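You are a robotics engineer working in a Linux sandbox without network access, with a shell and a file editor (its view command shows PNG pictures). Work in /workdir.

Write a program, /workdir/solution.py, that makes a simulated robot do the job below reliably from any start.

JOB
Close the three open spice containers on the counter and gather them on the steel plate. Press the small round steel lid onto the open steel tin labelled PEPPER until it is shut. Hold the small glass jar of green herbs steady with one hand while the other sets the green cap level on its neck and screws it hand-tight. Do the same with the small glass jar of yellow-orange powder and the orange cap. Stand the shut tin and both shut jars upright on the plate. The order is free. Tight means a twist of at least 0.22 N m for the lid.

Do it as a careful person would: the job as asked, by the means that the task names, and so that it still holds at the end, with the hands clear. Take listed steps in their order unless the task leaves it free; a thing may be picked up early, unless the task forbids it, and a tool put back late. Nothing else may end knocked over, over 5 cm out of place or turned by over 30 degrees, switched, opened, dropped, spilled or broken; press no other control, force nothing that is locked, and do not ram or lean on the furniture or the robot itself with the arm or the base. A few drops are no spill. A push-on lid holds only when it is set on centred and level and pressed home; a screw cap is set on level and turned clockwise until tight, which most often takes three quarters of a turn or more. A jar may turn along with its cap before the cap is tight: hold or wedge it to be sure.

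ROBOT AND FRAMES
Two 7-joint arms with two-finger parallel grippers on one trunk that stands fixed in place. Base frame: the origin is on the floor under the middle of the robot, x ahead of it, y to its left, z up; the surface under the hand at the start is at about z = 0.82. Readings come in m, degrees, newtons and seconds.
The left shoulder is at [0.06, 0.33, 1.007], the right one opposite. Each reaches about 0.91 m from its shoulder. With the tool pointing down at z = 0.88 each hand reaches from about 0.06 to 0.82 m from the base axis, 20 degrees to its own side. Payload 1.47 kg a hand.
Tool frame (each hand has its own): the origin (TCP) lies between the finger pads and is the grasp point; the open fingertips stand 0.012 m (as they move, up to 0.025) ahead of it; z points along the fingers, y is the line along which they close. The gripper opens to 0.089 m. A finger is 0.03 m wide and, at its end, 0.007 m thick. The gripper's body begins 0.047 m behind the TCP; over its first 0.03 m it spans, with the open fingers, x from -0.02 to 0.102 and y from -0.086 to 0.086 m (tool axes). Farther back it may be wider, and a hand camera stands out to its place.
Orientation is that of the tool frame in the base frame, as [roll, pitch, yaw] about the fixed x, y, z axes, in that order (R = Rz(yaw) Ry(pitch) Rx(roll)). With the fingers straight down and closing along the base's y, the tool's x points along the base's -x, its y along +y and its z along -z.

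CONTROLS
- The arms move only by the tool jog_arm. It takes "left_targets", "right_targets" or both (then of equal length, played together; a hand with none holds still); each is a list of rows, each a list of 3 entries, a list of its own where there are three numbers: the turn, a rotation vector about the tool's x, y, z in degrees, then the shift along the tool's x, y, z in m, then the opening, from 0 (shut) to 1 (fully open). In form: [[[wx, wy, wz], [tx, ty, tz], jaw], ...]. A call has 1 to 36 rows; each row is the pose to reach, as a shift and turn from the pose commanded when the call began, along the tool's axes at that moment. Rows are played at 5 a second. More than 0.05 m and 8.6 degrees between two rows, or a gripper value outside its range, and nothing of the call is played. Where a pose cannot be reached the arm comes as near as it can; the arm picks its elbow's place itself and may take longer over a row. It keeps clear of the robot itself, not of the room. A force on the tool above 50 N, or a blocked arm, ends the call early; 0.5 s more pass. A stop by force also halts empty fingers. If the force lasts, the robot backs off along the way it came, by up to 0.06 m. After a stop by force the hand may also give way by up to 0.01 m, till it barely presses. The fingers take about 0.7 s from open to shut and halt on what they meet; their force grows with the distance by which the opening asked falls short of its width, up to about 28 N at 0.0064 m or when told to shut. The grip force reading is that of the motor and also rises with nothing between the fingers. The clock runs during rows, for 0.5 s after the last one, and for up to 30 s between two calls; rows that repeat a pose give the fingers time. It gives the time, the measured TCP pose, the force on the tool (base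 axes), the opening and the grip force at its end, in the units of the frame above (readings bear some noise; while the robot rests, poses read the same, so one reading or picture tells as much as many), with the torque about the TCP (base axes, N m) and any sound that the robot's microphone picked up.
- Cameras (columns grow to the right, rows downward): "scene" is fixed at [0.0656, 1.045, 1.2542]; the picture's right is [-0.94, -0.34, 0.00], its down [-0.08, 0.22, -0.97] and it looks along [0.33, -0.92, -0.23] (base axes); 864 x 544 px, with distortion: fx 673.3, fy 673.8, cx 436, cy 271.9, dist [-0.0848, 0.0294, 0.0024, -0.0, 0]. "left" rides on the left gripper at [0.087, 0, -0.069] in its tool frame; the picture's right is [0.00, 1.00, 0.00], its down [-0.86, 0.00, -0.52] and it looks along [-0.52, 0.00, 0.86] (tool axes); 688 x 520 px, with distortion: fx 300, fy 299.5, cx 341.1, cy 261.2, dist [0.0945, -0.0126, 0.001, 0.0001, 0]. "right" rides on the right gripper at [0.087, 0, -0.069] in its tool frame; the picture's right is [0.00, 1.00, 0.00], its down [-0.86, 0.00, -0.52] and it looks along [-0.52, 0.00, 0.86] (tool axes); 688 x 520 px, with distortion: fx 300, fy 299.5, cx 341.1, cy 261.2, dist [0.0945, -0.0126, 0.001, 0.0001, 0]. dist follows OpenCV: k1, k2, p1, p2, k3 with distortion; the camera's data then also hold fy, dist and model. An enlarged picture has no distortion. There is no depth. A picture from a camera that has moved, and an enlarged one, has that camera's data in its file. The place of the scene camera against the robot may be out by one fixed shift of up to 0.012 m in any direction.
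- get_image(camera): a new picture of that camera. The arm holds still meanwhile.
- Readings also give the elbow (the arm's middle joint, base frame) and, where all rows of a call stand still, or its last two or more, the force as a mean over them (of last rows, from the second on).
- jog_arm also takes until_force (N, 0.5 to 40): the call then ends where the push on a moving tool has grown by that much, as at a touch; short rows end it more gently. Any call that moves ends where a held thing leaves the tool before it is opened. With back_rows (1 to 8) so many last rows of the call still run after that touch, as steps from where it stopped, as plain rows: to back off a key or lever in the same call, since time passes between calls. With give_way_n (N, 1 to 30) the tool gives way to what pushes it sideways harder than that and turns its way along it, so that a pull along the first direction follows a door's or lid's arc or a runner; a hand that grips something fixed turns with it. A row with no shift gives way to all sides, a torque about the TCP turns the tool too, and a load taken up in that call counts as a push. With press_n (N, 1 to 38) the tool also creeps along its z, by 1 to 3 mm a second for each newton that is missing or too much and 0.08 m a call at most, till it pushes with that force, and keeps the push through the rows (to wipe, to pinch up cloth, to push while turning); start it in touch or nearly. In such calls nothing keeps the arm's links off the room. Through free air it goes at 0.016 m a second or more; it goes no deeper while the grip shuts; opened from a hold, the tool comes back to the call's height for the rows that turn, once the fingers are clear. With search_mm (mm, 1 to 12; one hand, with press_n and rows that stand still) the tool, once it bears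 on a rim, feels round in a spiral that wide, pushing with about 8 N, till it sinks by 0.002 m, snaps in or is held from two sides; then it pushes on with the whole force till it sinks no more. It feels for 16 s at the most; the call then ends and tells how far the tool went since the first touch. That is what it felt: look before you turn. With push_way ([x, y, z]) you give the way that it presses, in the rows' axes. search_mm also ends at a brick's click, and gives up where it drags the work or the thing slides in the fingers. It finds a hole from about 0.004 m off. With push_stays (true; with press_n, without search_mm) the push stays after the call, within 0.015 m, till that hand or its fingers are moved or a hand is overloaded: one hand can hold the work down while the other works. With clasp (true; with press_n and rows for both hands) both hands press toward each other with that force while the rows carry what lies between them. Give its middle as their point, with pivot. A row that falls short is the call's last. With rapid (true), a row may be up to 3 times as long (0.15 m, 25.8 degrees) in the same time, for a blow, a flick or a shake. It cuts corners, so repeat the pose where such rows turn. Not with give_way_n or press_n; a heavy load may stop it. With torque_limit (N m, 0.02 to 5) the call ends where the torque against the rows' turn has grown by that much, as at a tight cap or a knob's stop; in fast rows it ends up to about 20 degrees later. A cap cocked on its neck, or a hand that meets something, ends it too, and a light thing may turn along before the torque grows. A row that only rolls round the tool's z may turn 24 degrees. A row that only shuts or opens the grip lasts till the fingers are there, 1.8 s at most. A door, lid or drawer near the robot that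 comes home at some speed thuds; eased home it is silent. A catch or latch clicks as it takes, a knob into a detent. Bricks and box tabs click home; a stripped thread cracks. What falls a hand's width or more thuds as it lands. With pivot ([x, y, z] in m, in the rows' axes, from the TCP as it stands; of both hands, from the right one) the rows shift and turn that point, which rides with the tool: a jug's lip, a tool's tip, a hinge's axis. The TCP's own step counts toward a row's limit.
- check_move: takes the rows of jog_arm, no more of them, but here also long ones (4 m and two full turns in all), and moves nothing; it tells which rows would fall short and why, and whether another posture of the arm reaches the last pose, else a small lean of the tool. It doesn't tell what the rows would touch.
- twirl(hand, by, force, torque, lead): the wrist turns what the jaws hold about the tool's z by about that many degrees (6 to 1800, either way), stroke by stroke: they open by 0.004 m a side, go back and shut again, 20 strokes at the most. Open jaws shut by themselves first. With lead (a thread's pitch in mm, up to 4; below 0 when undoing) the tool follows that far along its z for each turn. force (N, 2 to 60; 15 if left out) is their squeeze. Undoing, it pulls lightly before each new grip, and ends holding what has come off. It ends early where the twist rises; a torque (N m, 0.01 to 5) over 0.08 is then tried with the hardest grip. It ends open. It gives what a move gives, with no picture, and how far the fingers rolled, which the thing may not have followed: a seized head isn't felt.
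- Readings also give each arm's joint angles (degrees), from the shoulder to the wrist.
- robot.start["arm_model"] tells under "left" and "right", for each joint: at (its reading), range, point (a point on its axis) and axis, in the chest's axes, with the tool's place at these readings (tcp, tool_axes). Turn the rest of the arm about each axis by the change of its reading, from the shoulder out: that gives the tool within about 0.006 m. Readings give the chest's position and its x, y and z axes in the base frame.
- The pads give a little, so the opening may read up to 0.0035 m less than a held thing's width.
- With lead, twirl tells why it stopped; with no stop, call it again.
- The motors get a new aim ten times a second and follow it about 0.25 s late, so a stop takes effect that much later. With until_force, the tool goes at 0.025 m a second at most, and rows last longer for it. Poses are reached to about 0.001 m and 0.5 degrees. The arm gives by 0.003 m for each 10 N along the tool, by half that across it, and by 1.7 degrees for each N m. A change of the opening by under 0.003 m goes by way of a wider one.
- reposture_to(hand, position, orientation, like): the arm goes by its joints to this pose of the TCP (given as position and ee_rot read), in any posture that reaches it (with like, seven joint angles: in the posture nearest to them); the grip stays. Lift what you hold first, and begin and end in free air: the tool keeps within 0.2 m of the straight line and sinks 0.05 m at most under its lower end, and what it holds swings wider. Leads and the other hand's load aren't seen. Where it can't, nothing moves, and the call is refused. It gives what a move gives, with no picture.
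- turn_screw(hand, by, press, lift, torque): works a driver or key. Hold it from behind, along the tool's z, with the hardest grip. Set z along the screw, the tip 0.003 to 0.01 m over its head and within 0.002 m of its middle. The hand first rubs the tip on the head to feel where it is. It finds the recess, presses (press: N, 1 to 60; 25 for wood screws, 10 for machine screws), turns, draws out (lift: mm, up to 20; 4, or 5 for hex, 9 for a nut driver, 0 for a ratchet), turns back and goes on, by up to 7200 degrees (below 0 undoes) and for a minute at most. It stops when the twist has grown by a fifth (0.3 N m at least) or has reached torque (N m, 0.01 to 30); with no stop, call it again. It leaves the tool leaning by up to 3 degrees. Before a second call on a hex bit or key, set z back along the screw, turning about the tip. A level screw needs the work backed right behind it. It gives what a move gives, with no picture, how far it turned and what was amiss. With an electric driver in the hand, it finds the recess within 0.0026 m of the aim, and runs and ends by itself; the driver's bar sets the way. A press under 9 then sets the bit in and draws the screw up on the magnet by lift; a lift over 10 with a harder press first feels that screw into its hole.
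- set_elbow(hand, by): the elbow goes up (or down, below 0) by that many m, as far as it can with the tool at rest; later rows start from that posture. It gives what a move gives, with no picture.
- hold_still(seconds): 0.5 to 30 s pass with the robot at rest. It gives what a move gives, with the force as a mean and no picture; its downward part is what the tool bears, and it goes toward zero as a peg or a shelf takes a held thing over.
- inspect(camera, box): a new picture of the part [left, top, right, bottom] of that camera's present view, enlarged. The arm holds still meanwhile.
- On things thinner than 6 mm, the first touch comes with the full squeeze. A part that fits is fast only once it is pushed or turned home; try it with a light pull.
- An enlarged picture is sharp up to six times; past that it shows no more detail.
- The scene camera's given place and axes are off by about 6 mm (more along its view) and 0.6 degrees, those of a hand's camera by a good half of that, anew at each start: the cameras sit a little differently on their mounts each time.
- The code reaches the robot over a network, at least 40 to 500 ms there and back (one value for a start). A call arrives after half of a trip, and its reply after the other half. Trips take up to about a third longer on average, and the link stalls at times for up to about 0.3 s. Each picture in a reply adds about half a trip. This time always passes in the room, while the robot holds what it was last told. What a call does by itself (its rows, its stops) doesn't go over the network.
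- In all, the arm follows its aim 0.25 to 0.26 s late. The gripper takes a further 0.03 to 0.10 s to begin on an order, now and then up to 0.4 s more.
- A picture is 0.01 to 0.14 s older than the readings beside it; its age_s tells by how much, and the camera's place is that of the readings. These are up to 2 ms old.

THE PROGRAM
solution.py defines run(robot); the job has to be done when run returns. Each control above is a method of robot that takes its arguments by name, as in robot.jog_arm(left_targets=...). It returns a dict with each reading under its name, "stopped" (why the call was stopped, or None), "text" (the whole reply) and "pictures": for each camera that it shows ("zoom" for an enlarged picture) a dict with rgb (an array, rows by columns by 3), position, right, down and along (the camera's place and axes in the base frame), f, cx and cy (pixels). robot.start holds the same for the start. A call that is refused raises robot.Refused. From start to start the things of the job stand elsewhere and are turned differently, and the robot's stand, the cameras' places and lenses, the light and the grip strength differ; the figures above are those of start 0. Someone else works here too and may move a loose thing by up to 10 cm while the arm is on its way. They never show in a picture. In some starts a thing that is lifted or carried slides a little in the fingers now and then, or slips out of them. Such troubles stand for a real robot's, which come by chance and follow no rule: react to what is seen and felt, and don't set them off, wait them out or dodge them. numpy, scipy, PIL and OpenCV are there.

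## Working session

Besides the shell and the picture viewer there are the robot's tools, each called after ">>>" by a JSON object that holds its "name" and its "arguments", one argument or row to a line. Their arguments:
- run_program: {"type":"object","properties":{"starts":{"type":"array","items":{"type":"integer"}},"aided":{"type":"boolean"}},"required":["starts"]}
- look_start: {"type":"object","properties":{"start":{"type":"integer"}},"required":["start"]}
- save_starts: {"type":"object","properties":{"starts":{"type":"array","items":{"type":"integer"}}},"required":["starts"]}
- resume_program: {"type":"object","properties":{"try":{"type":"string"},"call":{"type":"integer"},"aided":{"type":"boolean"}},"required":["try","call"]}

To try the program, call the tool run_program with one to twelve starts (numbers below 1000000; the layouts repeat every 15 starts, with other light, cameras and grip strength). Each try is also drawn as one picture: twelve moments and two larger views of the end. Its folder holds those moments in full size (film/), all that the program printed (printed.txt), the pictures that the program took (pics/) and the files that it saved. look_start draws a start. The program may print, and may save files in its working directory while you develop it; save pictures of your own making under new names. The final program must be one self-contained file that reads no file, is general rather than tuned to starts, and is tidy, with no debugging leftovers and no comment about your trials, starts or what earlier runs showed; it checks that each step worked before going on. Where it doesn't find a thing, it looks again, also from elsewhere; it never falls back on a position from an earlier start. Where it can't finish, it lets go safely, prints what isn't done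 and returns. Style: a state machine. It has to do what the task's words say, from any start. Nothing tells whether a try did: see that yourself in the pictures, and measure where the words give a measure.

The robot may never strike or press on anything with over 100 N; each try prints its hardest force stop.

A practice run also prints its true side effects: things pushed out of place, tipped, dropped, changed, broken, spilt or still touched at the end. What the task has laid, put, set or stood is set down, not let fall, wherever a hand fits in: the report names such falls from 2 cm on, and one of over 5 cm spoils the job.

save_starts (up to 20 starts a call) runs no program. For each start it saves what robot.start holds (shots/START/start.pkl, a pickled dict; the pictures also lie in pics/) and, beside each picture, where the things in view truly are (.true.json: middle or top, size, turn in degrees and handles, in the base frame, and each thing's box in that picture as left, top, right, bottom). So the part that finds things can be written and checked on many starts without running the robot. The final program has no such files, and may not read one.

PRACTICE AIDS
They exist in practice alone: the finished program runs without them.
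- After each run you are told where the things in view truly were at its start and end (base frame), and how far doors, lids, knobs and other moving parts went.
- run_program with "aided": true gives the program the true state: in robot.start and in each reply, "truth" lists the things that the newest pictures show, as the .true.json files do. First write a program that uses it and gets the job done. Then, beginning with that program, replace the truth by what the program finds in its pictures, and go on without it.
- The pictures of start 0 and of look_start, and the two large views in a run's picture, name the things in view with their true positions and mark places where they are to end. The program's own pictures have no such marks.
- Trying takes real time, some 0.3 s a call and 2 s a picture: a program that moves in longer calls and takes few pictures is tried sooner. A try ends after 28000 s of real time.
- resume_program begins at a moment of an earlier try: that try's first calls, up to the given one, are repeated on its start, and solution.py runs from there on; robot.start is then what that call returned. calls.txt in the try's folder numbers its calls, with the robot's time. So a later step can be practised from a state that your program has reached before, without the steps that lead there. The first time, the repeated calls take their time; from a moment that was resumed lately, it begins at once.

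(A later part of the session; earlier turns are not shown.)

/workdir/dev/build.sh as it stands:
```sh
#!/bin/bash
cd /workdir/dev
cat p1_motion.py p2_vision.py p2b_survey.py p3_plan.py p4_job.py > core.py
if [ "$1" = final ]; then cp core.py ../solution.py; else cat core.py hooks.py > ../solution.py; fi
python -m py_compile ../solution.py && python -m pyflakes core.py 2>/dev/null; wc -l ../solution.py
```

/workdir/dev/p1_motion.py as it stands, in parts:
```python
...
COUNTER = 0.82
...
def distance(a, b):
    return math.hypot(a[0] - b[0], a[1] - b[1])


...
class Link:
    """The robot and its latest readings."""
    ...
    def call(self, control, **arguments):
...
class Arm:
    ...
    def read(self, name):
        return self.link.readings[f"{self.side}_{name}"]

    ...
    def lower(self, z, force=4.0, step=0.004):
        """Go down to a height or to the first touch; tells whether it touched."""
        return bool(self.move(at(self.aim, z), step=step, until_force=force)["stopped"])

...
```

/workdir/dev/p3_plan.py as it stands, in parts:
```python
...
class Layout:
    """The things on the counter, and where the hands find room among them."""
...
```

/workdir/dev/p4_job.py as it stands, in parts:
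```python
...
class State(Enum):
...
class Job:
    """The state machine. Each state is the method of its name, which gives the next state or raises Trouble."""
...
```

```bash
        holder.set_opening(FULL_OPENING)
        holder.repose(ready + 0.12 * UP, azimuth, HOLD_DIP, level_posture(jar.xy))
        holder.go(ready, step=0.02, until_force=6.0)
        self.locate(worker, jar, first)
        if distance(jar.xy, aimed_at) > 0.015:
            raise Trouble(f"the {jar.name} has been moved")
        holder.go(hold_position(jar.xy, azimuth), step=0.02, until_force=4.0)
        if not jar.fills(holder.set_opening(0.0)):
            raise Trouble(f"the left hand has no hold of the {jar.name}")
        self.locate(worker, jar, first)
        if not jar.cover:
            return State.SET_CAP
        worker.set_opening(jar.opening)
        self.reach_down(worker, at(jar.xy, jar.face[1] + jar.cover.shape.grip + 0.003))
        return State.SCREW

    def set_cap(self):
        """Set the cap level on the held jar's neck, feeling for the fit if it lands on the rim."""
        jar, cap, arm = self.container, self.cover, self.worker
        self.check_load(arm)
        seated = at(jar.xy, jar.floor + cap.shape.seat + 0.003) - arm.aim_axes @ arm.load_foot
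        arm.go(at(seated, arm.aim[2]))
        arm.go(seated + 0.024 * UP, step=0.02, rest=1)
        on = arm.lower(seated[2] - 0.012, force=2.5, step=0.002)
        if on and arm.position[2] > seated[2] + 0.003:
            on = "sank" in (arm.move(press_n=8.0, search_mm=5.0, rest=3)["stopped"] or "")
        self.check_load(arm)
        if not on:
            raise Trouble(f"the {cap.name} did not go onto the {jar.name}")
        jar.cover, cap.turned, arm.load = cap, 0.0, None
        return State.SCREW

    def screw(self):
        """Turn the cap clockwise, stroke by stroke, until both wrists feel it tight."""
        jar, cap, arm = self.container, self.cover, self.worker
        first, last = stroke(jar.xy, self.hold_azimuth)
        lowest = jar.face[1] + cap.shape.grip
        position, twists, tight = at(jar.xy, lowest + 0.0025), [0.0], False
        while not tight:
            arm.set_opening(jar.opening)
            arm.go(position, first, rest=1)
            azimuth, idle, fresh = first, self.twist(), cap.turned == 0.0
            if not cap.fills(arm.set_opening(0.0)) or cap.turned > 600.0:
                jar.lose_cover()
                raise Trouble(f"the {cap.name} is not on its thread")
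            while not tight and azimuth > (last - 10.0 if twists[-1] > 0.1 else last):
                step = 4.0 if twists[-1] > 0.08 else min(12.0, max(azimuth - last, 4.0))
                azimuth, cap.turned = azimuth - step, cap.turned + step
                position[2] = max(position[2] - THREAD_PITCH * step / 360.0, lowest)
                arm.move(position, azimuth, turn=12.0, rest=2)
                twists.append(self.twist() - idle)
                tight = min(twists[-2:]) > TIGHT or (len(twists) > 6 and min(np.median(twists[-6:]), *twists[-2:]) > TIGHT_ENOUGH)
            if tight and fresh:
                arm.move(azimuth=first + 4.0)
                jar.cover, arm.load = None, cap
                raise Trouble(f"the {cap.name} binds at once, as if it sat askew")
        jar.shut = True
        arm.set_opening(jar.opening)
        self.withdraw()
        return State.CHOOSE

    def gather(self):
        """Stand the shut container on the plate."""
        self.look_at_plate()
        self.shift(self.container, self.layout.slot(self.container))
        return State.SURVEY

    def review(self):
        """Look at the plate and at each container on it, and take the hands away."""
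        gathered = [container for container in self.containers if self.layout.gathered(container)]
        self.look_at_plate()
        for container in gathered:
            if not self.layout.gathered(container):
                raise Trouble(f"the {container.name} is not on the plate's floor")
        self.stand_by(self.arms["left"], PARKING)
        return State.DONE

    def recover(self):
        """Put down what is carried, let go, get the hands clear, and begin again from what can be seen."""
        for arm in self.arms.values():
            arm.resync()
            if arm.load and arm.set_opening(0.0) < 0.01:
                arm.load.xy, arm.load.floor, arm.load.fallen = arm.load_place[:2], COUNTER, True
                arm.load = None
        self.withdraw()
        for arm in self.arms.values():
            if arm.load:
                self.put_aside(arm)
        for arm in self.arms.values():
            self.stand_by(arm, PARKING)
        return State.SURVEY if self.troubles <= MOST_TROUBLES else State.DONE

    # ------------------------------------------------------------ looking and feeling

    def shift_of(self, arm):
        return 0.0 if arm.mount is None else arm.axes @ arm.mount

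    def wide_view(self, arm):
        return WideView(self.link.call("get_image", camera=arm.side)["pictures"][arm.side], self.shift_of(arm))

    def identify(self, views):
        """Update the places of the things from wide views; tells whether all that should show do.

        A thing that doesn't show is taken to be where it was, until a close look has missed it there.
        """
        found, complete = [], True
        for thing in self.layout.apart:
            options = [(score, xy, floor, True) for score, xy, floor in self.layout.sightings(thing, views, found)]
            if thing.xy is not None:
                options.append((LEAST_LIKENESS + 0.04, thing.xy, thing.floor, thing.floor == PLATE_FLOOR))
            options = [(score - thing.doubt(xy), xy, *more) for score, xy, *more in options]
            score, xy, floor, seen = max(options, key=lambda option: option[0], default=(0.0, None, None, False))
            thing.lost = score < LEAST_LIKENESS
            complete = complete and seen and not thing.lost
            if not thing.lost:
                self.layout.place(thing, xy, floor)
                found.append(thing)
        return complete

    def zoom(self, arm, point, half):
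        """An enlarged picture of what lies within about `half` of a point."""
        local = CAMERA_AXES.T @ (arm.axes.T @ (point - arm.position) - CAMERA)
        middle = np.array([343.0, 260.0]) + 300.0 * local[:2] / local[2]
        span = 300.0 * half / local[2] * np.array([1.32, 1.0])
        box = np.clip([middle - span, middle + span], 0, (688, 520)).astype(int)
        return self.link.call("inspect", camera=arm.side, box=box.ravel().tolist())["pictures"]["zoom"]

    def close_picture(self, arm, thing):
        return self.zoom(arm, at(thing.xy, thing.top), 1.2 * thing.radius + 0.02)

    def locate(self, arm, thing, azimuth, dip=DOWN):
        """Measure a thing's place from close by; gives the view."""
        for _ in range(3):
            arm.fly(look_position(thing, thing.xy, azimuth, dip), azimuth, dip)
            view, expected = View(self.close_picture(arm, thing), self.shift_of(arm)), thing.xy
            if not self.layout.measure(thing, view, 0.45):
                break
            if distance(thing.xy, expected) < 0.012:
                return view
        thing.misses.append(thing.xy)
        raise Trouble(f"the {thing.name} is not where it was seen")

    def look_at_plate(self):
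        """Measure the places of the plate and of the containers on it."""
        plate, arm = self.layout["plate"], self.arms["left"]
        self.make_way(arm)
        view = self.locate(arm, plate, radial("left", plate.xy), LEANING)
        for container in self.containers:
            if container.floor == PLATE_FLOOR and not self.layout.measure(container, view, 0.3):
                container.misses.append(container.xy)
                raise Trouble(f"the {container.name} is not where it was put")

    def check_plate(self, arm):
        """See with the camera of a hand over the plate that the plate has stayed in its place."""

    def check_load(self, arm):
        if not arm.load.fills(arm.read("gripper_width")):
            raise Trouble(f"the {arm.load.name} has slipped")

    def feel_flats(self, arm, thing):
        """Gauge the width of the tin or lid between the fingers from five sides; gives the azimuth at which it is least."""
        azimuths, widths = arm.azimuth + FACET * np.linspace(0.4, -0.4, 5), []
        for azimuth in azimuths:
            arm.go(azimuth=azimuth, rest=1)
            widths.append(arm.set_opening(0.0))
            arm.set_opening(thing.opening)
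            if not thing.fills(widths[-1]):
                thing.misses.append(thing.xy)
                raise Trouble(f"the {thing.name} is not between the fingers")
        guesses = azimuths.mean() + FACET * np.linspace(-0.5, 0.5, 121)[:, None]
        to_corner = FACET / 2 - np.abs(nearest_flats(guesses, azimuths) - azimuths)
        return guesses[np.std(widths - 2 * thing.radius * np.cos(np.radians(to_corner)), axis=1).argmin(), 0]

    def twist(self):
        """The twist between the two hands about the vertical."""
        return (self.arms["right"].read("ft_torque")[2] - self.arms["left"].read("ft_torque")[2]) / 2

    # ------------------------------------------------------------ handling

    def stand_by(self, arm, pose, dip=DOWN):
        """Bring an empty hand to a pose high over its own side, in the arm's usual posture."""
        x, y, z, azimuth = np.array(pose) * (1.0, OUTWARD[arm.side], 1.0, OUTWARD[arm.side])
        if np.linalg.norm(arm.aim - (x, y, z)) > 0.01:
            if arm.aim[2] < TRAVEL_HEIGHT + 0.04:
                arm.move(at(arm.aim, TRAVEL_HEIGHT + 0.05))
            arm.opening = FULL_OPENING
            arm.repose(np.array([x, y, z]), azimuth, dip, upright_posture(arm.side, (x, y)))
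            arm.set_opening(FULL_OPENING)

    def make_way(self, arm):
        self.stand_by(self.arms["left" if arm.side == "right" else "right"], PARKING)

    def withdraw(self):
        """Open the hands that carry nothing and take them up, a level one backward first. A carried container stays low."""
        for arm in reversed(self.arms.values()):
            level = arm.dip < 45.0
            if not arm.load:
                arm.set_opening(FULL_OPENING if level else max(arm.opening, arm.read("gripper_width") + 0.016))
            if level:
                arm.move(arm.aim - HOLD_RUN * arm.aim_axes[:, 2], step=0.02)
                self.stand_by(arm, PARKING)
            elif arm.aim[2] < TRAVEL_HEIGHT and arm.load not in self.containers:
                arm.move(at(arm.aim, TRAVEL_HEIGHT + 0.02), step=0.03)
            if not level and self.hold_azimuth is not None:
                arm.move(at(arm.aim[:2] + 0.12 * heading(self.hold_azimuth), TRAVEL_HEIGHT + 0.05))
        self.hold_azimuth = None

    def grip_azimuth(self, arm, thing, dip=DOWN):
        grip = self.layout.grip(arm.side, thing, dip=dip)
        if not grip:
            raise Trouble(f"there is no room for the hand at the {thing.name}")
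        return grip[1]

    def approach(self, arm, thing, dip=DOWN):
        """Look at a thing from close by, with the hand opened and turned to grip it."""
        arm.set_opening(thing.opening)
        self.locate(arm, thing, self.grip_azimuth(arm, thing, dip), dip)

    def reach_down(self, arm, position, azimuth=None):
        """Take the open hand over a place and down to it; a touch on the way is trouble."""
        arm.go(at(position, arm.aim[2]), azimuth)
        if arm.aim[2] > COUNTER + 0.14:
            arm.go(at(position, COUNTER + 0.14))
        arm.go(position, step=0.005, until_force=4.0)

    def pick(self, arm, thing):
        """Grip the thing that a hand has approached, and lift it."""
        foot = at(thing.xy, thing.floor)
        self.reach_down(arm, foot + thing.shape.grip * UP, None if thing.lying is None else self.grip_azimuth(arm, thing))
        if thing.name == "lid":
            arm.go(azimuth=self.feel_flats(arm, thing), rest=1)
        if not thing.fills(arm.set_opening(0.0)):
            raise Trouble(f"the {thing.name} is not between the fingers")
        arm.load, arm.load_foot = thing, arm.axes.T @ (foot - arm.position) * (1.0, 0.0, 1.0)
        arm.go(arm.aim + LIFT * UP, step=0.01)
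        self.check_load(arm)

    def carry_low(self, arm, xy):
        """Take a cover toward a place as far as it gets without rising; tells whether that is all the way."""
        arm.go(self.layout.low_stretch(arm.load, arm.side, arm.aim, arm.azimuth, xy), step=0.02)
        return distance(arm.aim, xy) < 0.001

    def transport(self, arm, foot, azimuth):
        """Take what a hand has lifted over a place: low if there is a way, and in short legs, after which the grip is checked."""
        thing = arm.load
        by_way_of = self.layout.route(thing, Carry(arm.side, arm.dip, arm.azimuth, azimuth), foot)
        height = HIGH_CARRY if by_way_of is None else carry_height(thing, foot)
        arm.go(at(arm.aim, height), step=0.02)
        for goal in [foot] if by_way_of is None else [by_way_of, foot]:
            first, last = np.append(arm.aim[:2], arm.azimuth), np.append(goal[:2], arm.unwound(at(goal, height), azimuth))
            for leg in np.linspace(first, last, math.ceil(distance(first, last) / 0.035 + 0.01) + 1)[1:]:
                arm.go(at(leg, height), leg[2], step=0.02)
                self.check_load(arm)

    def shift(self, thing, foot):
        """Carry a thing to where its foot is at this place."""
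        carry = self.layout.carry(thing, foot)
        if not carry:
            raise Trouble(f"neither hand can carry the {thing.name}")
        arm = self.arms[carry.side]
        self.make_way(arm)
        self.approach(arm, thing, carry.dip)
        self.pick(arm, thing)
        self.transport(arm, foot, carry.last)
        if foot[2] == PLATE_FLOOR:
            self.check_plate(arm)
        self.set_down(arm, foot)
        arm.rise()

    def set_down(self, arm, foot):
        """Lower what a hand carries until it stands, and let go of it."""
        position = foot - arm.aim_axes @ arm.load_foot
        arm.go(at(position, arm.aim[2]), step=0.02)
        touched = arm.lower(position[2] - 0.014, force=3.0, step=0.003)
        self.check_load(arm)
        if not touched or arm.position[2] > position[2] + 0.013:
            raise Trouble(f"the {arm.load.name} found no footing")
        self.let_go(arm)

    def let_go(self, arm):
        thing, xy = arm.load, arm.load_place[:2]
        thing.xy, thing.floor, arm.load = xy, self.layout.floor_at(xy), None
        if thing.lying is not None:
            thing.lying = arm.azimuth
        arm.set_opening(thing.opening)

    def put_aside(self, arm):
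        """Set what a hand carries down on a free part of the counter, or else where it is. It may hang lower than it did."""
        thing, dip = arm.load, DOWN if arm.dip > (DOWN + LEANING) / 2 else LEANING
        thing.xy, thing.floor = arm.load_place[:2], COUNTER
        stays = thing in self.containers and self.layout.is_free(thing, thing.xy, 0.004)
        for xy in [] if stays else self.layout.free_places(thing):
            grip = self.layout.grip(arm.side, thing, at(xy, COUNTER), dip)
            if grip:
                direct = self.layout.route(thing, Carry(arm.side, dip, arm.azimuth, grip[1]), at(xy, COUNTER)) is thing.xy
                height = max(arm.aim[2], carry_height(thing, at(xy, COUNTER)) + 0.03 if direct else HIGH_CARRY)
                arm.move(at(arm.aim, height), step=0.02)
                arm.move(at(xy, height), grip[1], dip, step=0.02)
                break
        arm.lower(COUNTER + thing.shape.grip - 0.014, force=3.0)
        self.let_go(arm)
        arm.move(at(arm.aim, TRAVEL_HEIGHT), step=0.03)

    def quarter_turn(self, arm, cover, flat):
        """Tip the cover between the open fingers backward by a quarter turn: from flat onto its side, or from its side flat."""
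        heights, tips = (cover.shape.height / 2, 0.98 * cover.radius), tip_length(2 * cover.radius)
        before, after = heights if flat else heights[::-1]
        middle = np.array([0.006, 0.0, tips] if flat else [-0.008, 0.0, tips - 0.004])
        steep, shallow = TIPPING_DIPS

        def position(height, dip):
            return at(cover.xy, COUNTER + height) - tool_axes(arm.azimuth, dip) @ middle

        arm.go(position(0.06, arm.dip))
        arm.go(position(0.06, steep), dip=steep)
        arm.go(position(before, steep), step=0.004, until_force=4.0)
        if not cover.fills(arm.set_opening(0.0)):
            raise Trouble(f"the {cover.name} is not between the fingers")
        arm.go(position(0.06, steep), step=0.01)
        arm.go(position(0.06, shallow), dip=shallow)
        arm.lower(position(after - 0.006, shallow)[2], force=2.5, step=0.002)
        arm.set_opening(cover.opening)


def run(robot):
    Job(robot).run()
EOF
python - <<'EOF'
import re
p='/workdir/dev/p3_plan.py'; s=open(p).read()
def rep(a,b):
    global s
    assert s.count(a)==1,(a,s.count(a)); s=s.replace(a,b)
rep('''        self.upturned = False                   # of a cover
        self.lying = None                       # of a cap on its side: the azimuth of its axis
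''','''        self.fallen = False                     # whether it has ever slipped out of the fingers
        self.upturned = False                   # of a cover
        self.lying = None                       # of a cap on its side: the azimuth of its axis
        self.turned = 0.0                       # of a cap: how far it has been screwed on
''')
rep('''< width < 2 * self.radius + 0.004

''','''< width < 2 * self.radius + 0.004

    def doubt(self, xy):
        """What counts against its being at this place: the way from where it was, and close looks that missed it there."""
        way = 0.0 if self.xy is None else min(distance(xy, self.xy), 0.3)
        return 0.8 * way + 0.12 * sum(distance(xy, miss) < 0.02 for miss in self.misses)

    def lose_cover(self):
        """Its cover has turned out not to be fitted; it lies on top or has fallen off."""
        self.cover.xy, self.cover.floor, self.cover.fallen = self.xy, self.face[1] + 0.005, True
        self.cover = None

''')
rep('''def carry_height(thing, goal):''','''def nearest_flats(flats, azimuth):
    """Of the azimuths at which the fingers meet flat sides, given by one of them, the nearest to `azimuth`."""
    return flats + FACET * np.round((azimuth - flats) / FACET)


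def carry_height(thing, goal):''')
rep('''    def gathered(self, container):
        return container.shut and distance(container.xy, self["plate"].xy) + container.shape.radius < PLATE_FLOOR_RADIUS
''','''    def on_plate(self, thing):
        return (thing.floor == PLATE_FLOOR and not thing.lost
                and distance(thing.xy, self["plate"].xy) + thing.shape.radius < PLATE_FLOOR_RADIUS)

    def gathered(self, container):
        return container.shut and self.on_plate(container)

    def place(self, thing, xy, floor):
        """Note where a thing is. What stands on the plate goes along if that has been moved."""
        if thing.name == "plate" and thing.xy is not None and distance(xy, thing.xy) > 0.012:
            for other in self.others(thing):
                if other.floor == PLATE_FLOOR:
                    other.xy = other.xy + xy - thing.xy
        thing.xy, thing.floor = xy, floor

    def sightings(self, thing, views, found):
        """Where a thing may be, going by wide views and by the things found so far, as (score, xy, floor)."""
        name, foot = thing.face
        may_be_on_plate = thing.fallen or thing.floor == PLATE_FLOOR
        options = []
        for score, xy in candidates(views, name, COUNTER + foot - thing.floor):
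            beneath = [other.name for other in found if distance(xy, other.xy) < thing.radius + other.radius - 0.005]
            if not beneath or (beneath == ["plate"] and may_be_on_plate):
                options.append((score, xy, self.floor_at(xy) if beneath else COUNTER))
        for container in found:
            if thing.fallen and COVERS.get(container.name) == name:
                top = container.floor + thing.shape.seat + 0.005
                options += [(0.6 * score, xy, top) for score, xy in candidates(views, name, top)
                            if distance(xy, container.xy) < container.radius]
        return options

    def measure(self, thing, view, least):
        """Update a thing's place from a close view; tells whether at least this share of its outline shows there."""
        name, foot = thing.face
        if thing.name in COVERS.values():
            xy, rise, shown, lying, upturned = fit_cover(view, thing.shape, at(thing.xy, foot))
        else:
            xy, rise, shown = fit_resting(view, SHAPES[name], at(thing.xy, foot), on_jar=name == "orange cap")
            lying, upturned = None, False
        if shown < least or abs(rise) > 0.025:
            return False
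        self.place(thing, xy, thing.floor)
        thing.lying, thing.upturned, thing.misses = lying, upturned, []
        return True
''')
rep('''    def low_stretch(self, cover, side, position, azimuth, container):
        """How far a hand that has just lifted a cover gets toward the container before it has to rise."""
        way = np.linspace(position, at(container.xy, position[2]), math.ceil(distance(position, container.xy) / 0.01) + 1)
''','''    def low_stretch(self, cover, side, position, azimuth, goal):
        """How far a hand that has just lifted a cover gets toward a place before it has to rise."""
        way = np.linspace(position, at(goal, position[2]), math.ceil(distance(position, goal) / 0.01) + 1)
''')
rep('''if room < min(EASY_GAP, rooms[0] - 0.002)), 0)''','''if room < min(EASY_GAP, max(rooms[0] - 0.002, 0.0))), len(way))''')
rep('''        """The hand that can close a container where the things now stand, or None."""
        cover = self.cover_for(container)
        if container.name != "tin":
            return "right" if self.hold(container) is not None and (container.cover or self.grip("right", cover)) else None
        return next((side for side in SHOULDER if self.grip(side, container) and (container.cover or self.grip(side, cover))), None)
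''','''        """How many of a container and its cover are out of reach for the hand best placed to close it, and that hand."""
        def cover_fault(side):
            return not (container.cover or self.grip(side, self.cover_for(container)))

        if container.name != "tin":
            return (self.hold(container) is None) + cover_fault("right"), "right"
        return min(((not self.grip(side, container)) + cover_fault(side), side) for side in SHOULDER)
''')
rep('''    def workable(self, container):
        """Whether the next step with a container can be done where the things now stand."""
        return bool(self.carry(container, self.slot(container)) if container.shut else self.closing_side(container))
''','''    def hindrances(self, container):
        """How much keeps the next step with a container from being done where the things now stand; 0 if nothing does."""
        return int(not self.carry(container, self.slot(container))) if container.shut else self.closing_side(container)[0]
''')
rep('''    def free_places(self, thing):
        """Places on the counter with room for a thing, the nearest first."""
        others = self.others(thing)
        free = [xy for xy in self.grid(0.02)
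                if all(distance(xy, other.xy) > thing.radius + other.radius + 0.03 for other in others)]
        return sorted(free, key=lambda xy: distance(xy, thing.xy))
''','''    def is_free(self, thing, xy, margin):
        return all(distance(xy, other.xy) > thing.radius + other.radius + margin for other in self.others(thing))

    def free_places(self, thing):
        """Places on the counter with room for a thing, the nearest first."""
        return sorted((xy for xy in self.grid(0.02) if self.is_free(thing, xy, 0.03)), key=lambda xy: distance(xy, thing.xy))
''')
rep('''        """The nearest place that a thing can be carried to so that `container` becomes workable, or None."""
        def helps(xy):
            home, thing.xy = thing.xy, xy
            workable = self.workable(container)
            thing.xy = home
            return workable

''','''        """The nearest place that a thing can be carried to so that less hinders the work on `container`, or None."""
        def helps(xy):
            home, thing.xy = thing.xy, xy
            left = self.hindrances(container)
            thing.xy = home
            return left < present

        present = self.hindrances(container)
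        if not any(self.grip(side, thing, dip=dip) for side in SHOULDER for dip in (DOWN, LEANING)):
            return None
''')
rep('''has room to tip a cover over, or None. The hand''','''has room to tip a cover over, or two Nones. The hand''')
rep('''                    return side, xy
        return None''','''                    return side, xy
        return None, None''')
open(p,'w').write(s)
EOF
cat > t_plan.py <<'EOF'
import time, sys, itertools
exec(''.join(open(f).read() for f in ('p1_motion.py', 'p2_vision.py', 'p2b_survey.py', 'p3_plan.py')))
import pickle
L = pickle.load(open('layouts.pkl', 'rb'))
def play(P, order=tuple(COVERS)):
    W = Layout()
    for n, xy in P.items(): W[n].xy = np.array(xy, float)
    pl = [t.xy for t in W.others()]; W.area = np.min(pl, 0), np.max(pl, 0)
    out = []
    for step in range(18):
        pending = [W[n] for n in order if not W.gathered(W[n])]
        if not pending: return True, out
        c = pending[0]
        if W.hindrances(c):
            for t in sorted(W.others(W['plate']), key=lambda t: (W.gathered(t), distance(t.xy, c.xy))):
                xy = W.better_place(t, c)
                if xy is not None:
                    k = W.carry(t, at(xy, COUNTER)); via = W.route(t, k, at(xy, COUNTER))
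                    out.append(f'MOVE {t.name} {distance(t.xy, xy):.2f} {k.side[0]}{k.dip:.0f} {"HIGH" if via is None else ""}'); t.xy = xy; t.floor = COUNTER; break
            else: return False, out + ['stuck ' + c.name]
        elif not c.shut:
            g = W.grip(W.closing_side(c)[1], W[COVERS[c.name]])
            out.append(f'{c.name[0]} {g[0]*1000:.0f}'); c.cover = W[COVERS[c.name]]; c.shut = True
        else:
            s = W.slot(c); k = W.carry(c, s); via = W.route(c, k, s)
            out.append(f'{k.side[0]}{k.dip:.0f} ' + ('HIGH' if via is None else f'+{distance(c.xy, via) + distance(via, s) - distance(c.xy, s):.2f}')); c.xy = s[:2]; c.floor = PLATE_FLOOR
    return False, out
if __name__ == '__main__':
    for order in (itertools.permutations(COVERS) if len(sys.argv) > 1 else [tuple(COVERS)]):
        print(order)
        for s in L:
            t0 = time.time(); ok, out = play(L[s], order)
            if len(sys.argv) == 1 or not ok or 'HIGH' in ' '.join(out): print(s, ok, round(time.time() - t0, 1), ' | '.join(out))
EOF
python t_plan.py; timeout 500 python t_plan.py all
```

```text
('tin', 'green jar', 'orange jar')
0 True 1.0 t 15 | l68 +0.00 | g 13 | l68 +0.02 | o 20 | r68 +0.00
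1 True 0.9 t 15 | l90 +0.00 | g 19 | l90 +0.00 | o 20 | r90 +0.00
2 True 1.3 t 15 | l90 +0.00 | g 19 | l68 +0.00 | MOVE orange jar 0.10 r90  | o 20 | r90 +0.00
3 True 0.7 t 11 | l90 +0.00 | g 18 | l68 +0.00 | o 20 | r68 +0.00
4 True 0.8 t 13 | l90 +0.00 | g 14 | l90 +0.00 | o 20 | r68 +0.00
5 True 1.2 t 15 | l68 +0.00 | g 19 | l68 +0.00 | MOVE orange jar 0.06 r90  | o 20 | r68 +0.00
6 True 0.8 t 15 | l90 +0.00 | g 19 | l68 +0.00 | o 20 | r90 +0.00
7 True 0.7 t 12 | l90 +0.00 | g 18 | l68 +0.00 | o 20 | r90 +0.00
8 True 1.5 t 12 | l90 +0.00 | g 19 | l68 +0.04 | MOVE orange jar 0.05 r90  | o 20 | r90 +0.00
9 True 0.8 t 15 | l90 +0.00 | g 19 | l68 +0.00 | o 20 | r90 +0.00
10 True 0.7 t 15 | l90 +0.00 | g 17 | l68 +0.00 | o 20 | r68 +0.00
11 True 1.3 t 15 | r68 +0.00 | g 19 | l68 +0.02 | MOVE orange jar 0.05 r90  | o 20 | r68 +0.00
12 True 1.0 t 13 | l90 +0.00 | MOVE green jar 0.01 r90  | g 19 | l68 +0.00 | o 16 | r90 +0.00
13 True 0.8 t 15 | l90 +0.00 | g 20 | l90 +0.00 | o 20 | l90 +0.00
14 True 0.8 t 6 | l90 +0.00 | g 17 | l90 +0.00 | o 17 | l90 +0.00
```

```bash
cd /workdir/dev; (timeout 1500 python -u t_plan.py all > /tmp/all.txt 2>&1 &) ; cat > hooks.py <<'EOF'


# ================================================================ DEV HOOKS
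import pickle as _pickle, time as _time, traceback as _tb
MOST_TROUBLES = 7
_LOG = []; _TRUTH = [None]
_NAMES = {'lid': 'pepper tin lid', 'tin': 'pepper tin', 'plate': 'steel dinner plate', 'cap': 'lid', 'jar': 'spice jar'}
def _true(name, near):
    T = [t for t in (_TRUTH[0] or []) if t['name'] == _NAMES[name.split()[-1]]]
    return min(T, key=lambda t: np.linalg.norm(np.array(t['centre'])[:len(near)] - near)) if T else None
_call = Link.call
_N = [0]; _F = open('trace.txt', 'w'); _TAG = ['']; _JOB = [None]
def _p(*a): print(*a, file=_F, flush=True)
def _call2(self, control, **kw):
    r = _call(self, control, **kw); _N[0] += 1
    if r.get('truth'): _TRUTH[0] = r['truth']
    extra = [l[:200] for l in r['text'].split('\n') if l.startswith(('heard', 'the left tool went', 'the right tool went'))]
    if r.get('stopped') or extra:
        s = 'left' if 'left_targets' in kw or kw.get('hand') == 'left' else 'right'
        _p('     call', _N[0], s[0], r.get(s + '_position'), 'F', r.get(s + '_force'), 'w', r.get(s + '_gripper_width'),
           (r.get('stopped') or '').replace('the force on the tool changed by as much as was asked', 'touch').split('; the commanded')[0][:120], extra or '')
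    for k, pic in r.get('pictures', {}).items():
        _LOG.append(dict(n=_N[0], key=k, side=kw.get('camera'), pic=pic, truth=r.get('truth'), tag=_TAG[0], mount=_JOB[0].arms[kw.get('camera') or 'left'].mount,
                         known={t.name: (t.xy, t.floor, t.face) for t in _JOB[0].layout.apart},
                         readings={k: v for k, v in self.readings.items() if k not in ('pictures', 'arm_model', 'truth', 'text')}))
    return r
Link.call = _call2
def _wrap_state(name):
    f = getattr(Job, name)
    def g(self):
        _p(f'{name.upper()} call {_N[0]} t {self.link.readings["time_s"]}', self.container.name if self.container else '')
        _TAG[0] = name
        try: return f(self)
        except Trouble as e:
            _p('  TROUBLE', e, 'call', _N[0], {s: (a.read('position'), a.read('gripper_width')) for s, a in self.arms.items()}); raise
    setattr(Job, name, g)
for _s in State:
    if _s is not State.DONE: _wrap_state(_s.name.lower())
_fit = fit_resting; _fitc = fit_cover; _LAST = [None]
def fit_resting(*a, **k):
    _LAST[0] = _fit(*a, **k); return _LAST[0]
def fit_cover(*a, **k):
    _LAST[0] = _fitc(*a, **k); return _LAST[0]
_measure = Layout.measure
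def _measure2(self, thing, view, least):
    before, face = thing.xy, thing.face
    ok = _measure(self, thing, view, least)
    xy, rise, shown, *more = _LAST[0]; t = _true(thing.name, xy)
    _LOG[-1].setdefault('measured', []).append((thing.name, face, before)); _LOG[-1]['tag'] = 'locate ' + _LOG[-1]['measured'][0][0]
    _p(f'   measure call {_N[0]} {_LOG[-1]["side"][0]} {thing.name}/{face[0]} xy {xy.round(4)} moved {distance(xy, before) * 1000:.1f} rise {rise * 1000:.1f} shown {shown:.2f}', more if any(more) else '',
       t and f'ERR {((xy - t["centre"][:2]) * 1000).round(1)} z {t["centre"][2]} tilt {t.get("tilt")} yaw {t.get("yaw")}' or '')
    return ok
Layout.measure = _measure2
_flats = Job.feel_flats
def _flats2(self, arm, thing):
    v = _flats(self, arm, thing); t = _true(thing.name, thing.xy)
    _p(f'   flats {thing.name} {v:.1f}', t and f'ERR {(v - t["yaw"]) % 30 - 15:.1f}' or ''); return v
Job.feel_flats = _flats2
_cp = Job.check_plate
def _cp2(self, arm):
    _TAG[0] = 'over plate'; self.link.call('get_image', camera=arm.side); _cp(self, arm)
Job.check_plate = _cp2
_twist = Job.twist
def _twist2(self):
    v = _twist(self); a = self.arms['right']
    _F.write(f'[{a.azimuth:.0f} {v:.2f}] '); return v
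Job.twist = _twist2
_wd = Job.withdraw
def _wd2(self):
    _p(''); _wd(self)
Job.withdraw = _wd2
_ident = Job.identify
def _ident2(self, views):
    m = _ident(self, views); _p('   identify', {t.name: None if t.xy is None else t.xy.round(3).tolist() + [t.floor] * (t.floor != COUNTER) + ['LOST'] * t.lost for t in self.layout.apart}, m); return m
Job.identify = _ident2
def _main(job): job.run()
def run(robot):
    job = _JOB[0] = Job(robot)
    try: _main(job)
    except Exception: _p(_tb.format_exc()); print(_tb.format_exc()[-600:])
    _p('END t', job.link.readings['time_s'], 'calls', _N[0], 'troubles', job.troubles, {s: a.mount for s, a in job.arms.items()})
    print('troubles', job.troubles)
    for e in _LOG: e['pic'] = {k: (cv2.imencode('.jpg', v, [cv2.IMWRITE_JPEG_QUALITY, 96, cv2.IMWRITE_JPEG_SAMPLING_FACTOR, 0x111111])[1] if k == 'rgb' else v) for k, v in e['pic'].items()}
    _pickle.dump(_LOG, open('log.pkl', 'wb'))
EOF
./build.sh; cat t_plate.py; sleep 120; cat /tmp/all.txt
```

```text
1469 ../solution.py
from logs import *
import sys, collections
exec(open('p1_motion.py').read() + open('p2_vision.py').read() + open('p2b_survey.py').read())
L = load(sys.argv[1]); rng = np.random.default_rng(0)
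for e in L:
    if not e['tag'].startswith('locate plate') or e.get('mount') is None: continue
    r = e['readings']; s = e['side']; R = Rotation.from_euler('xyz', r[s+'_ee_rot'], degrees=True).as_matrix()
    t = [t for t in e['truth'] if t['name'] == 'pepper tin' and t['centre'][2] > .859]
    if not t: continue
    c = np.array(t[0]['centre']); v = View(pic(e), R @ e['mount'])
    xy, rise, shown = fit_resting(v, SHAPES['lid'], at(c[:2] + rng.uniform(-.01, .01, 2), .824 + .064))
    _, r2, s2 = fit_resting(v, SHAPES['lid'], at(c[:2] + (0, -.07), .824 + .064))
    print(e['start'], e['n'], round(distance(xy, c) * 1000, 1), round(rise * 1000), round(shown, 2), '| wrong', round(r2 * 1000), round(s2, 2))
by = collections.defaultdict(list)
for e in L:
    if e['key'] in ('left', 'right') and e['tag'] == 'survey': by[e['start'], e['n'] - (e['key'] == 'right')].append(e)
for k, es in by.items():
    T = [t for e in es for t in e['truth'] if t['name'] == 'pepper tin' and t['centre'][2] > .859]
    if not T or k[1] > 330: continue
    views = [WideView(pic(e)) for e in es]; out = []
    for name, tn, z in (('lid', 'pepper tin', .888), ('green cap', 'spice jar', .91), ('orange cap', 'spice jar', .91), ('plate', 'steel dinner plate', .82)):
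        sc, xy = candidates(views, name, z)[0]
        t = min([t for e in es for t in e['truth'] if t['name'] == tn], key=lambda t: distance(t['centre'], xy))
        out.append(f"{name} {sc:.2f} {distance(t['centre'], xy) * 1000:.0f}{'P' if t['centre'][2] > .872 else ''}")
    print(k, out)
('tin', 'green jar', 'orange jar')
('tin', 'orange jar', 'green jar')
```

>>> {"name": "run_program", "arguments": {
  "starts": [30,32,33,34,37,38,42,44],
  "aided": true
}}

```text
start 30: the program ran to its end; ended at 11 s after 6 calls; force stops 0; side effects: none; picture: runs/018_start30/film.png
truly, at the start (base frame, m): pepper tin middle [0.429, 0.116, 0.857], turned 174.0 degrees; steel dinner plate middle [0.692, 0.041, 0.83], turned -3.0 degrees; spice jar middle [0.434, -0.005, 0.87], turned 179.0 degrees; spice jar middle [0.443, -0.289, 0.87], turned -103.0 degrees; lid middle [0.58, -0.17, 0.829], turned -90.0 degrees; pepper tin lid middle [0.5, 0.27, 0.827], turned -90.0 degrees; lid middle [0.55, 0.03, 0.829], turned -90.0 degrees
truly, at the end (base frame, m): pepper tin middle [0.429, 0.116, 0.857], turned 174.0 degrees; steel dinner plate middle [0.692, 0.041, 0.83], turned -3.0 degrees; spice jar middle [0.434, -0.005, 0.87], turned 179.0 degrees; spice jar middle [0.443, -0.289, 0.87], turned -103.0 degrees; pepper tin lid middle [0.5, 0.27, 0.827], turned -90.0 degrees; lid middle [0.58, -0.17, 0.829], turned -90.0 degrees; lid middle [0.55, 0.03, 0.829], turned -90.0 degrees
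lf)
                ~^^^^^^
  File "solution.py", line 887, in survey
    if self.identify(views):
       ~~~~~~~~~~~~~^^^^^^^
  File "solution.py", line 1459, in _ident2
    m = _ident(self, views); _p('   identify', {t.name: None if t.xy is None else t.xy.round(3).tolist() + [t.floor] * (t.floor != COUNTER) + ['LOST'] * t.lost for t in self.layout.apart}, m); return m
                                                                                                                                              ~~~~~~~~~^~~~~~~~
TypeError: can't multiply sequence by non-int of type 'numpy.bool'

troubles 0

start 32: the program ran to its end; ended at 13 s after 6 calls; force stops 0; side effects: none; picture: runs/018_start32/film.png
truly, at the start (base frame, m): pepper tin middle [0.395, 0.005, 0.857], turned -39.0 degrees; steel dinner plate middle [0.64, 0.04, 0.83], turned -90.0 degrees; spice jar middle [0.445, -0.12, 0.87], turned -48.0 degrees; spice jar middle [0.386, -0.498, 0.87], turned -177.0 degrees; pepper tin lid middle [0.45, 0.22, 0.827], turned -90.0 degrees; lid middle [0.5, -0.02, 0.829], turned -90.0 degrees; lid middle [0.53, -0.22, 0.829], turned -90.0 degrees; onion middle [0.53, -0.53, 0.859], turned -90.0 degrees; ginger root middle [0.46, -0.59, 0.834], turned -10.0 degrees
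truly, at the end (base frame, m): pepper tin middle [0.395, 0.005, 0.857], turned -39.0 degrees; steel dinner plate middle [0.64, 0.04, 0.83], turned -90.0 degrees; spice jar middle [0.445, -0.12, 0.87], turned -48.0 degrees; spice jar middle [0.386, -0.498, 0.87], turned -177.0 degrees; pepper tin lid middle [0.45, 0.22, 0.827], turned -90.0 degrees; lid middle [0.53, -0.22, 0.829], turned -90.0 degrees; lid middle [0.5, -0.02, 0.829], turned -90.0 degrees
lf)
                ~^^^^^^
  File "solution.py", line 887, in survey
    if self.identify(views):
       ~~~~~~~~~~~~~^^^^^^^
  File "solution.py", line 1459, in _ident2
    m = _ident(self, views); _p('   identify', {t.name: None if t.xy is None else t.xy.round(3).tolist() + [t.floor] * (t.floor != COUNTER) + ['LOST'] * t.lost for t in self.layout.apart}, m); return m
                                                                                                                                              ~~~~~~~~~^~~~~~~~
TypeError: can't multiply sequence by non-int of type 'numpy.bool'

troubles 0

start 33: the program ran to its end; ended at 10 s after 6 calls; force stops 0; side effects: none; picture: runs/018_start33/film.png
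truly, at the start (base frame, m): pepper tin middle [0.513, 0.161, 0.857], turned 25.0 degrees; steel dinner plate middle [0.69, 0.09, 0.83], turned -90.0 degrees; spice jar middle [0.591, -0.086, 0.87], turned 33.0 degrees; spice jar middle [0.549, -0.322, 0.87], turned -39.0 degrees; pepper tin lid middle [0.5, 0.27, 0.827], turned -90.0 degrees; lid middle [0.58, -0.17, 0.829], turned -90.0 degrees; lid middle [0.55, 0.03, 0.829], turned -90.0 degrees
truly, at the end (base frame, m): pepper tin middle [0.513, 0.161, 0.857], turned 25.0 degrees; steel dinner plate middle [0.69, 0.09, 0.83], turned -90.0 degrees; spice jar middle [0.591, -0.086, 0.87], turned 33.0 degrees; spice jar middle [0.549, -0.322, 0.87], turned -39.0 degrees; pepper tin lid middle [0.5, 0.27, 0.827], turned -90.0 degrees; lid middle [0.58, -0.17, 0.829], turned -90.0 degrees; lid middle [0.55, 0.03, 0.829], turned -90.0 degrees
lf)
                ~^^^^^^
  File "solution.py", line 887, in survey
    if self.identify(views):
       ~~~~~~~~~~~~~^^^^^^^
  File "solution.py", line 1459, in _ident2
    m = _ident(self, views); _p('   identify', {t.name: None if t.xy is None else t.xy.round(3).tolist() + [t.floor] * (t.floor != COUNTER) + ['LOST'] * t.lost for t in self.layout.apart}, m); return m
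                                                                                                                                              ~~~~~~~~~^~~~~~~~
TypeError: can't multiply sequence by non-int of type 'numpy.bool'

troubles 0

start 34: the program ran to its end; ended at 11 s after 6 calls; force stops 0; side effects: none; picture: runs/018_start34/film.png
truly, at the start (base frame, m): pepper tin middle [0.585, 0.344, 0.857], turned -148.0 degrees; steel dinner plate middle [0.64, 0.14, 0.83], turned -90.0 degrees; spice jar middle [0.434, 0.013, 0.87], turned -50.0 degrees; spice jar middle [0.4, -0.345, 0.87], turned -115.0 degrees; pepper tin lid middle [0.45, 0.32, 0.827], turned -90.0 degrees; lid middle [0.53, -0.12, 0.829], turned -90.0 degrees; lid middle [0.5, 0.08, 0.829], turned -90.0 degrees; onion middle [0.53, -0.43, 0.859], turned -90.0 degrees; right burner knob middle [0.766, 0.159, 0.873], turned to 0.0 degrees (shut 0.0, open 180.0)
truly, at the end (base frame, m): pepper tin middle [0.585, 0.344, 0.857], turned -148.0 degrees; steel dinner plate middle [0.64, 0.14, 0.83], turned -90.0 degrees; spice jar middle [0.434, 0.013, 0.87], turned -50.0 degrees; spice jar middle [0.4, -0.345, 0.87], turned -115.0 degrees; lid middle [0.53, -0.12, 0.829], turned -90.0 degrees; lid middle [0.5, 0.08, 0.829], turned -90.0 degrees; pepper tin lid middle [0.45, 0.32, 0.827], turned -90.0 degrees; onion middle [0.53, -0.43, 0.859], turned -90.0 degrees; right burner knob middle [0.766, 0.159, 0.873], turned to 0.0 degrees (shut 0.0, open 180.0)
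truly, parts that move: right burner knob turns from 0 (shut) to 180 (open) degrees: 0 at the start, 0 to 0 on the way, 0 at the end
lf)
                ~^^^^^^
  File "solution.py", line 887, in survey
    if self.identify(views):
       ~~~~~~~~~~~~~^^^^^^^
  File "solution.py", line 1459, in _ident2
    m = _ident(self, views); _p('   identify', {t.name: None if t.xy is None else t.xy.round(3).tolist() + [t.floor] * (t.floor != COUNTER) + ['LOST'] * t.lost for t in self.layout.apart}, m); return m
                                                                                                                                              ~~~~~~~~~^~~~~~~~
TypeError: can't multiply sequence by non-int of type 'numpy.bool'

troubles 0

start 37: the program ran to its end; ended at 9 s after 6 calls; force stops 0; side effects: none; picture: runs/018_start37/film.png
truly, at the start (base frame, m): pepper tin middle [0.522, 0.315, 0.857], turned -3.0 degrees; steel dinner plate middle [0.64, 0.04, 0.83], turned -90.0 degrees; spice jar middle [0.498, -0.158, 0.87], turned -120.0 degrees; spice jar middle [0.464, -0.367, 0.87], turned -68.0 degrees; lid middle [0.53, -0.22, 0.829], turned -90.0 degrees; white bowl of coconut paste middle [0.695, 0.662, 0.85], turned -90.0 degrees; lid middle [0.5, -0.02, 0.829], turned -90.0 degrees; steel bowl middle [0.685, 0.86, 0.845], turned -90.0 degrees; onion middle [0.53, -0.53, 0.859], turned -90.0 degrees; spoon middle [0.705, 0.755, 0.829], turned 2.0 degrees; ginger root middle [0.46, -0.59, 0.834], turned -10.0 degrees; milk pan middle [0.75, -0.34, 0.869], turned -110.0 degrees
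truly, at the end (base frame, m): pepper tin middle [0.522, 0.315, 0.857], turned -3.0 degrees; steel dinner plate middle [0.64, 0.04, 0.83], turned -90.0 degrees; spice jar middle [0.498, -0.158, 0.87], turned -120.0 degrees; spice jar middle [0.464, -0.367, 0.87], turned -68.0 degrees; pepper tin lid middle [0.45, 0.22, 0.827], turned -90.0 degrees; lid middle [0.53, -0.22, 0.829], turned -90.0 degrees; lid middle [0.5, -0.02, 0.829], turned -90.0 degrees
lf)
                ~^^^^^^
  File "solution.py", line 887, in survey
    if self.identify(views):
       ~~~~~~~~~~~~~^^^^^^^
  File "solution.py", line 1459, in _ident2
    m = _ident(self, views); _p('   identify', {t.name: None if t.xy is None else t.xy.round(3).tolist() + [t.floor] * (t.floor != COUNTER) + ['LOST'] * t.lost for t in self.layout.apart}, m); return m
                                                                                                                                              ~~~~~~~~~^~~~~~~~
TypeError: can't multiply sequence by non-int of type 'numpy.bool'

troubles 0

start 38: the program ran to its end; ended at 10 s after 6 calls; force stops 0; side effects: none; picture: runs/018_start38/film.png
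truly, at the start (base frame, m): pepper tin middle [0.467, 0.142, 0.857], turned 43.0 degrees; steel dinner plate middle [0.64, 0.09, 0.83], turned -90.0 degrees; spice jar middle [0.363, 0.104, 0.87], turned -64.0 degrees; spice jar middle [0.592, -0.327, 0.87], turned 106.0 degrees; pepper tin lid middle [0.45, 0.27, 0.827], turned -90.0 degrees; lid middle [0.53, -0.17, 0.829], turned -90.0 degrees; lid middle [0.5, 0.03, 0.829], turned -90.0 degrees
truly, at the end (base frame, m): pepper tin middle [0.467, 0.142, 0.857], turned 43.0 degrees; steel dinner plate middle [0.64, 0.09, 0.83], turned -90.0 degrees; spice jar middle [0.363, 0.104, 0.87], turned -64.0 degrees; spice jar middle [0.592, -0.327, 0.87], turned 106.0 degrees; lid middle [0.53, -0.17, 0.829], turned -90.0 degrees; pepper tin lid middle [0.45, 0.27, 0.827], turned -90.0 degrees; lid middle [0.5, 0.03, 0.829], turned -90.0 degrees
lf)
                ~^^^^^^
  File "solution.py", line 887, in survey
    if self.identify(views):
       ~~~~~~~~~~~~~^^^^^^^
  File "solution.py", line 1459, in _ident2
    m = _ident(self, views); _p('   identify', {t.name: None if t.xy is None else t.xy.round(3).tolist() + [t.floor] * (t.floor != COUNTER) + ['LOST'] * t.lost for t in self.layout.apart}, m); return m
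                                                                                                                                              ~~~~~~~~~^~~~~~~~
TypeError: can't multiply sequence by non-int of type 'numpy.bool'

troubles 0

start 42: the program ran to its end; ended at 9 s after 6 calls; force stops 0; side effects: none; picture: runs/018_start42/film.png
truly, at the start (base frame, m): pepper tin middle [0.423, 0.089, 0.857], turned -114.0 degrees; steel dinner plate middle [0.64, 0.04, 0.83], turned -90.0 degrees; spice jar middle [0.554, -0.145, 0.87], turned -97.0 degrees; spice jar middle [0.422, -0.174, 0.87], turned 155.0 degrees; pepper tin lid middle [0.45, 0.22, 0.827], turned -90.0 degrees; lid middle [0.53, -0.22, 0.829], turned -90.0 degrees; lid middle [0.5, -0.02, 0.829], turned -90.0 degrees
truly, at the end (base frame, m): pepper tin middle [0.423, 0.089, 0.857], turned -114.0 degrees; steel dinner plate middle [0.64, 0.04, 0.83], turned -90.0 degrees; spice jar middle [0.554, -0.145, 0.87], turned -97.0 degrees; spice jar middle [0.422, -0.174, 0.87], turned 155.0 degrees; pepper tin lid middle [0.45, 0.22, 0.827], turned -90.0 degrees; lid middle [0.53, -0.22, 0.829], turned -90.0 degrees; lid middle [0.5, -0.02, 0.829], turned -90.0 degrees
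lf)
                ~^^^^^^
  File "solution.py", line 887, in survey
    if self.identify(views):
       ~~~~~~~~~~~~~^^^^^^^
  File "solution.py", line 1459, in _ident2
    m = _ident(self, views); _p('   identify', {t.name: None if t.xy is None else t.xy.round(3).tolist() + [t.floor] * (t.floor != COUNTER) + ['LOST'] * t.lost for t in self.layout.apart}, m); return m
                                                                                                                                              ~~~~~~~~~^~~~~~~~
TypeError: can't multiply sequence by non-int of type 'numpy.bool'

troubles 0

start 44: the program ran to its end; ended at 11 s after 6 calls; force stops 0; side effects: none; picture: runs/018_start44/film.png
truly, at the start (base frame, m): pepper tin middle [0.559, 0.31, 0.857], turned -81.0 degrees; steel dinner plate middle [0.64, 0.14, 0.83], turned -90.0 degrees; spice jar middle [0.433, 0.01, 0.87], turned -103.0 degrees; spice jar middle [0.43, -0.139, 0.87], turned -36.0 degrees; lid middle [0.53, -0.12, 0.829], turned -90.0 degrees; pepper tin lid middle [0.45, 0.32, 0.827], turned -90.0 degrees; lid middle [0.5, 0.08, 0.829], turned -90.0 degrees
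truly, at the end (base frame, m): pepper tin middle [0.559, 0.31, 0.857], turned -81.0 degrees; steel dinner plate middle [0.64, 0.14, 0.83], turned -90.0 degrees; spice jar middle [0.433, 0.01, 0.87], turned -103.0 degrees; spice jar middle [0.43, -0.139, 0.87], turned -36.0 degrees; lid middle [0.53, -0.12, 0.829], turned -90.0 degrees; lid middle [0.5, 0.08, 0.829], turned -90.0 degrees; pepper tin lid middle [0.45, 0.32, 0.827], turned -90.0 degrees; onion middle [0.53, -0.43, 0.859], turned -90.0 degrees; right burner knob middle [0.766, 0.159, 0.873], turned to 0.0 degrees (shut 0.0, open 180.0)
truly, parts that move: right burner knob turns from 0 (shut) to 180 (open) degrees: 0 at the start, 0 to 0 on the way, 0 at the end
lf)
                ~^^^^^^
  File "solution.py", line 887, in survey
    if self.identify(views):
       ~~~~~~~~~~~~~^^^^^^^
  File "solution.py", line 1459, in _ident2
    m = _ident(self, views); _p('   identify', {t.name: None if t.xy is None else t.xy.round(3).tolist() + [t.floor] * (t.floor != COUNTER) + ['LOST'] * t.lost for t in self.layout.apart}, m); return m
                                                                                                                                              ~~~~~~~~~^~~~~~~~
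TypeError: can't multiply sequence by non-int of type 'numpy.bool'

troubles 0
```

```bash
cd /workdir/dev; sed -i "s/\['LOST'\] \* t.lost/['LOST'] * bool(t.lost)/; s/\[t.floor\] \* (t.floor != COUNTER)/[t.floor] * bool(t.floor != COUNTER)/" hooks.py; ./build.sh; cat /tmp/all.txt; pkill -f t_plan.py
```

```text
1469 ../solution.py
('tin', 'green jar', 'orange jar')
('tin', 'orange jar', 'green jar')
0 False 177.0 t 15 | l68 +0.00 | MOVE orange jar 0.36 r90 HIGH | o 20 | r68 +0.00 | g 10 | MOVE orange jar 0.11 r68  | r68 +0.00 | MOVE orange jar 0.11 r68  | r68 +0.00 | MOVE orange jar 0.11 r68  | r68 +0.00 | MOVE orange jar 0.11 r68  | r68 +0.00 | MOVE orange jar 0.11 r68  | r68 +0.00 | MOVE orange jar 0.11 r68  | r68 +0.00
1 True 3.0 t 15 | l90 +0.00 | MOVE orange jar 0.32 r90 HIGH | o 20 | r90 +0.00 | g 17 | l90 +0.05
2 False 254.4 t 15 | l90 +0.00 | MOVE orange jar 0.44 r90 HIGH | o 20 | l90 +0.00 | g 15 | MOVE orange jar 0.11 r90  | r90 +0.00 | MOVE orange jar 0.11 r90  | r90 +0.00 | MOVE orange jar 0.11 r90  | r90 +0.00 | MOVE orange jar 0.11 r90  | r90 +0.00 | MOVE orange jar 0.11 r90  | r90 +0.00 | MOVE orange jar 0.11 r90  | r90 +0.00
```

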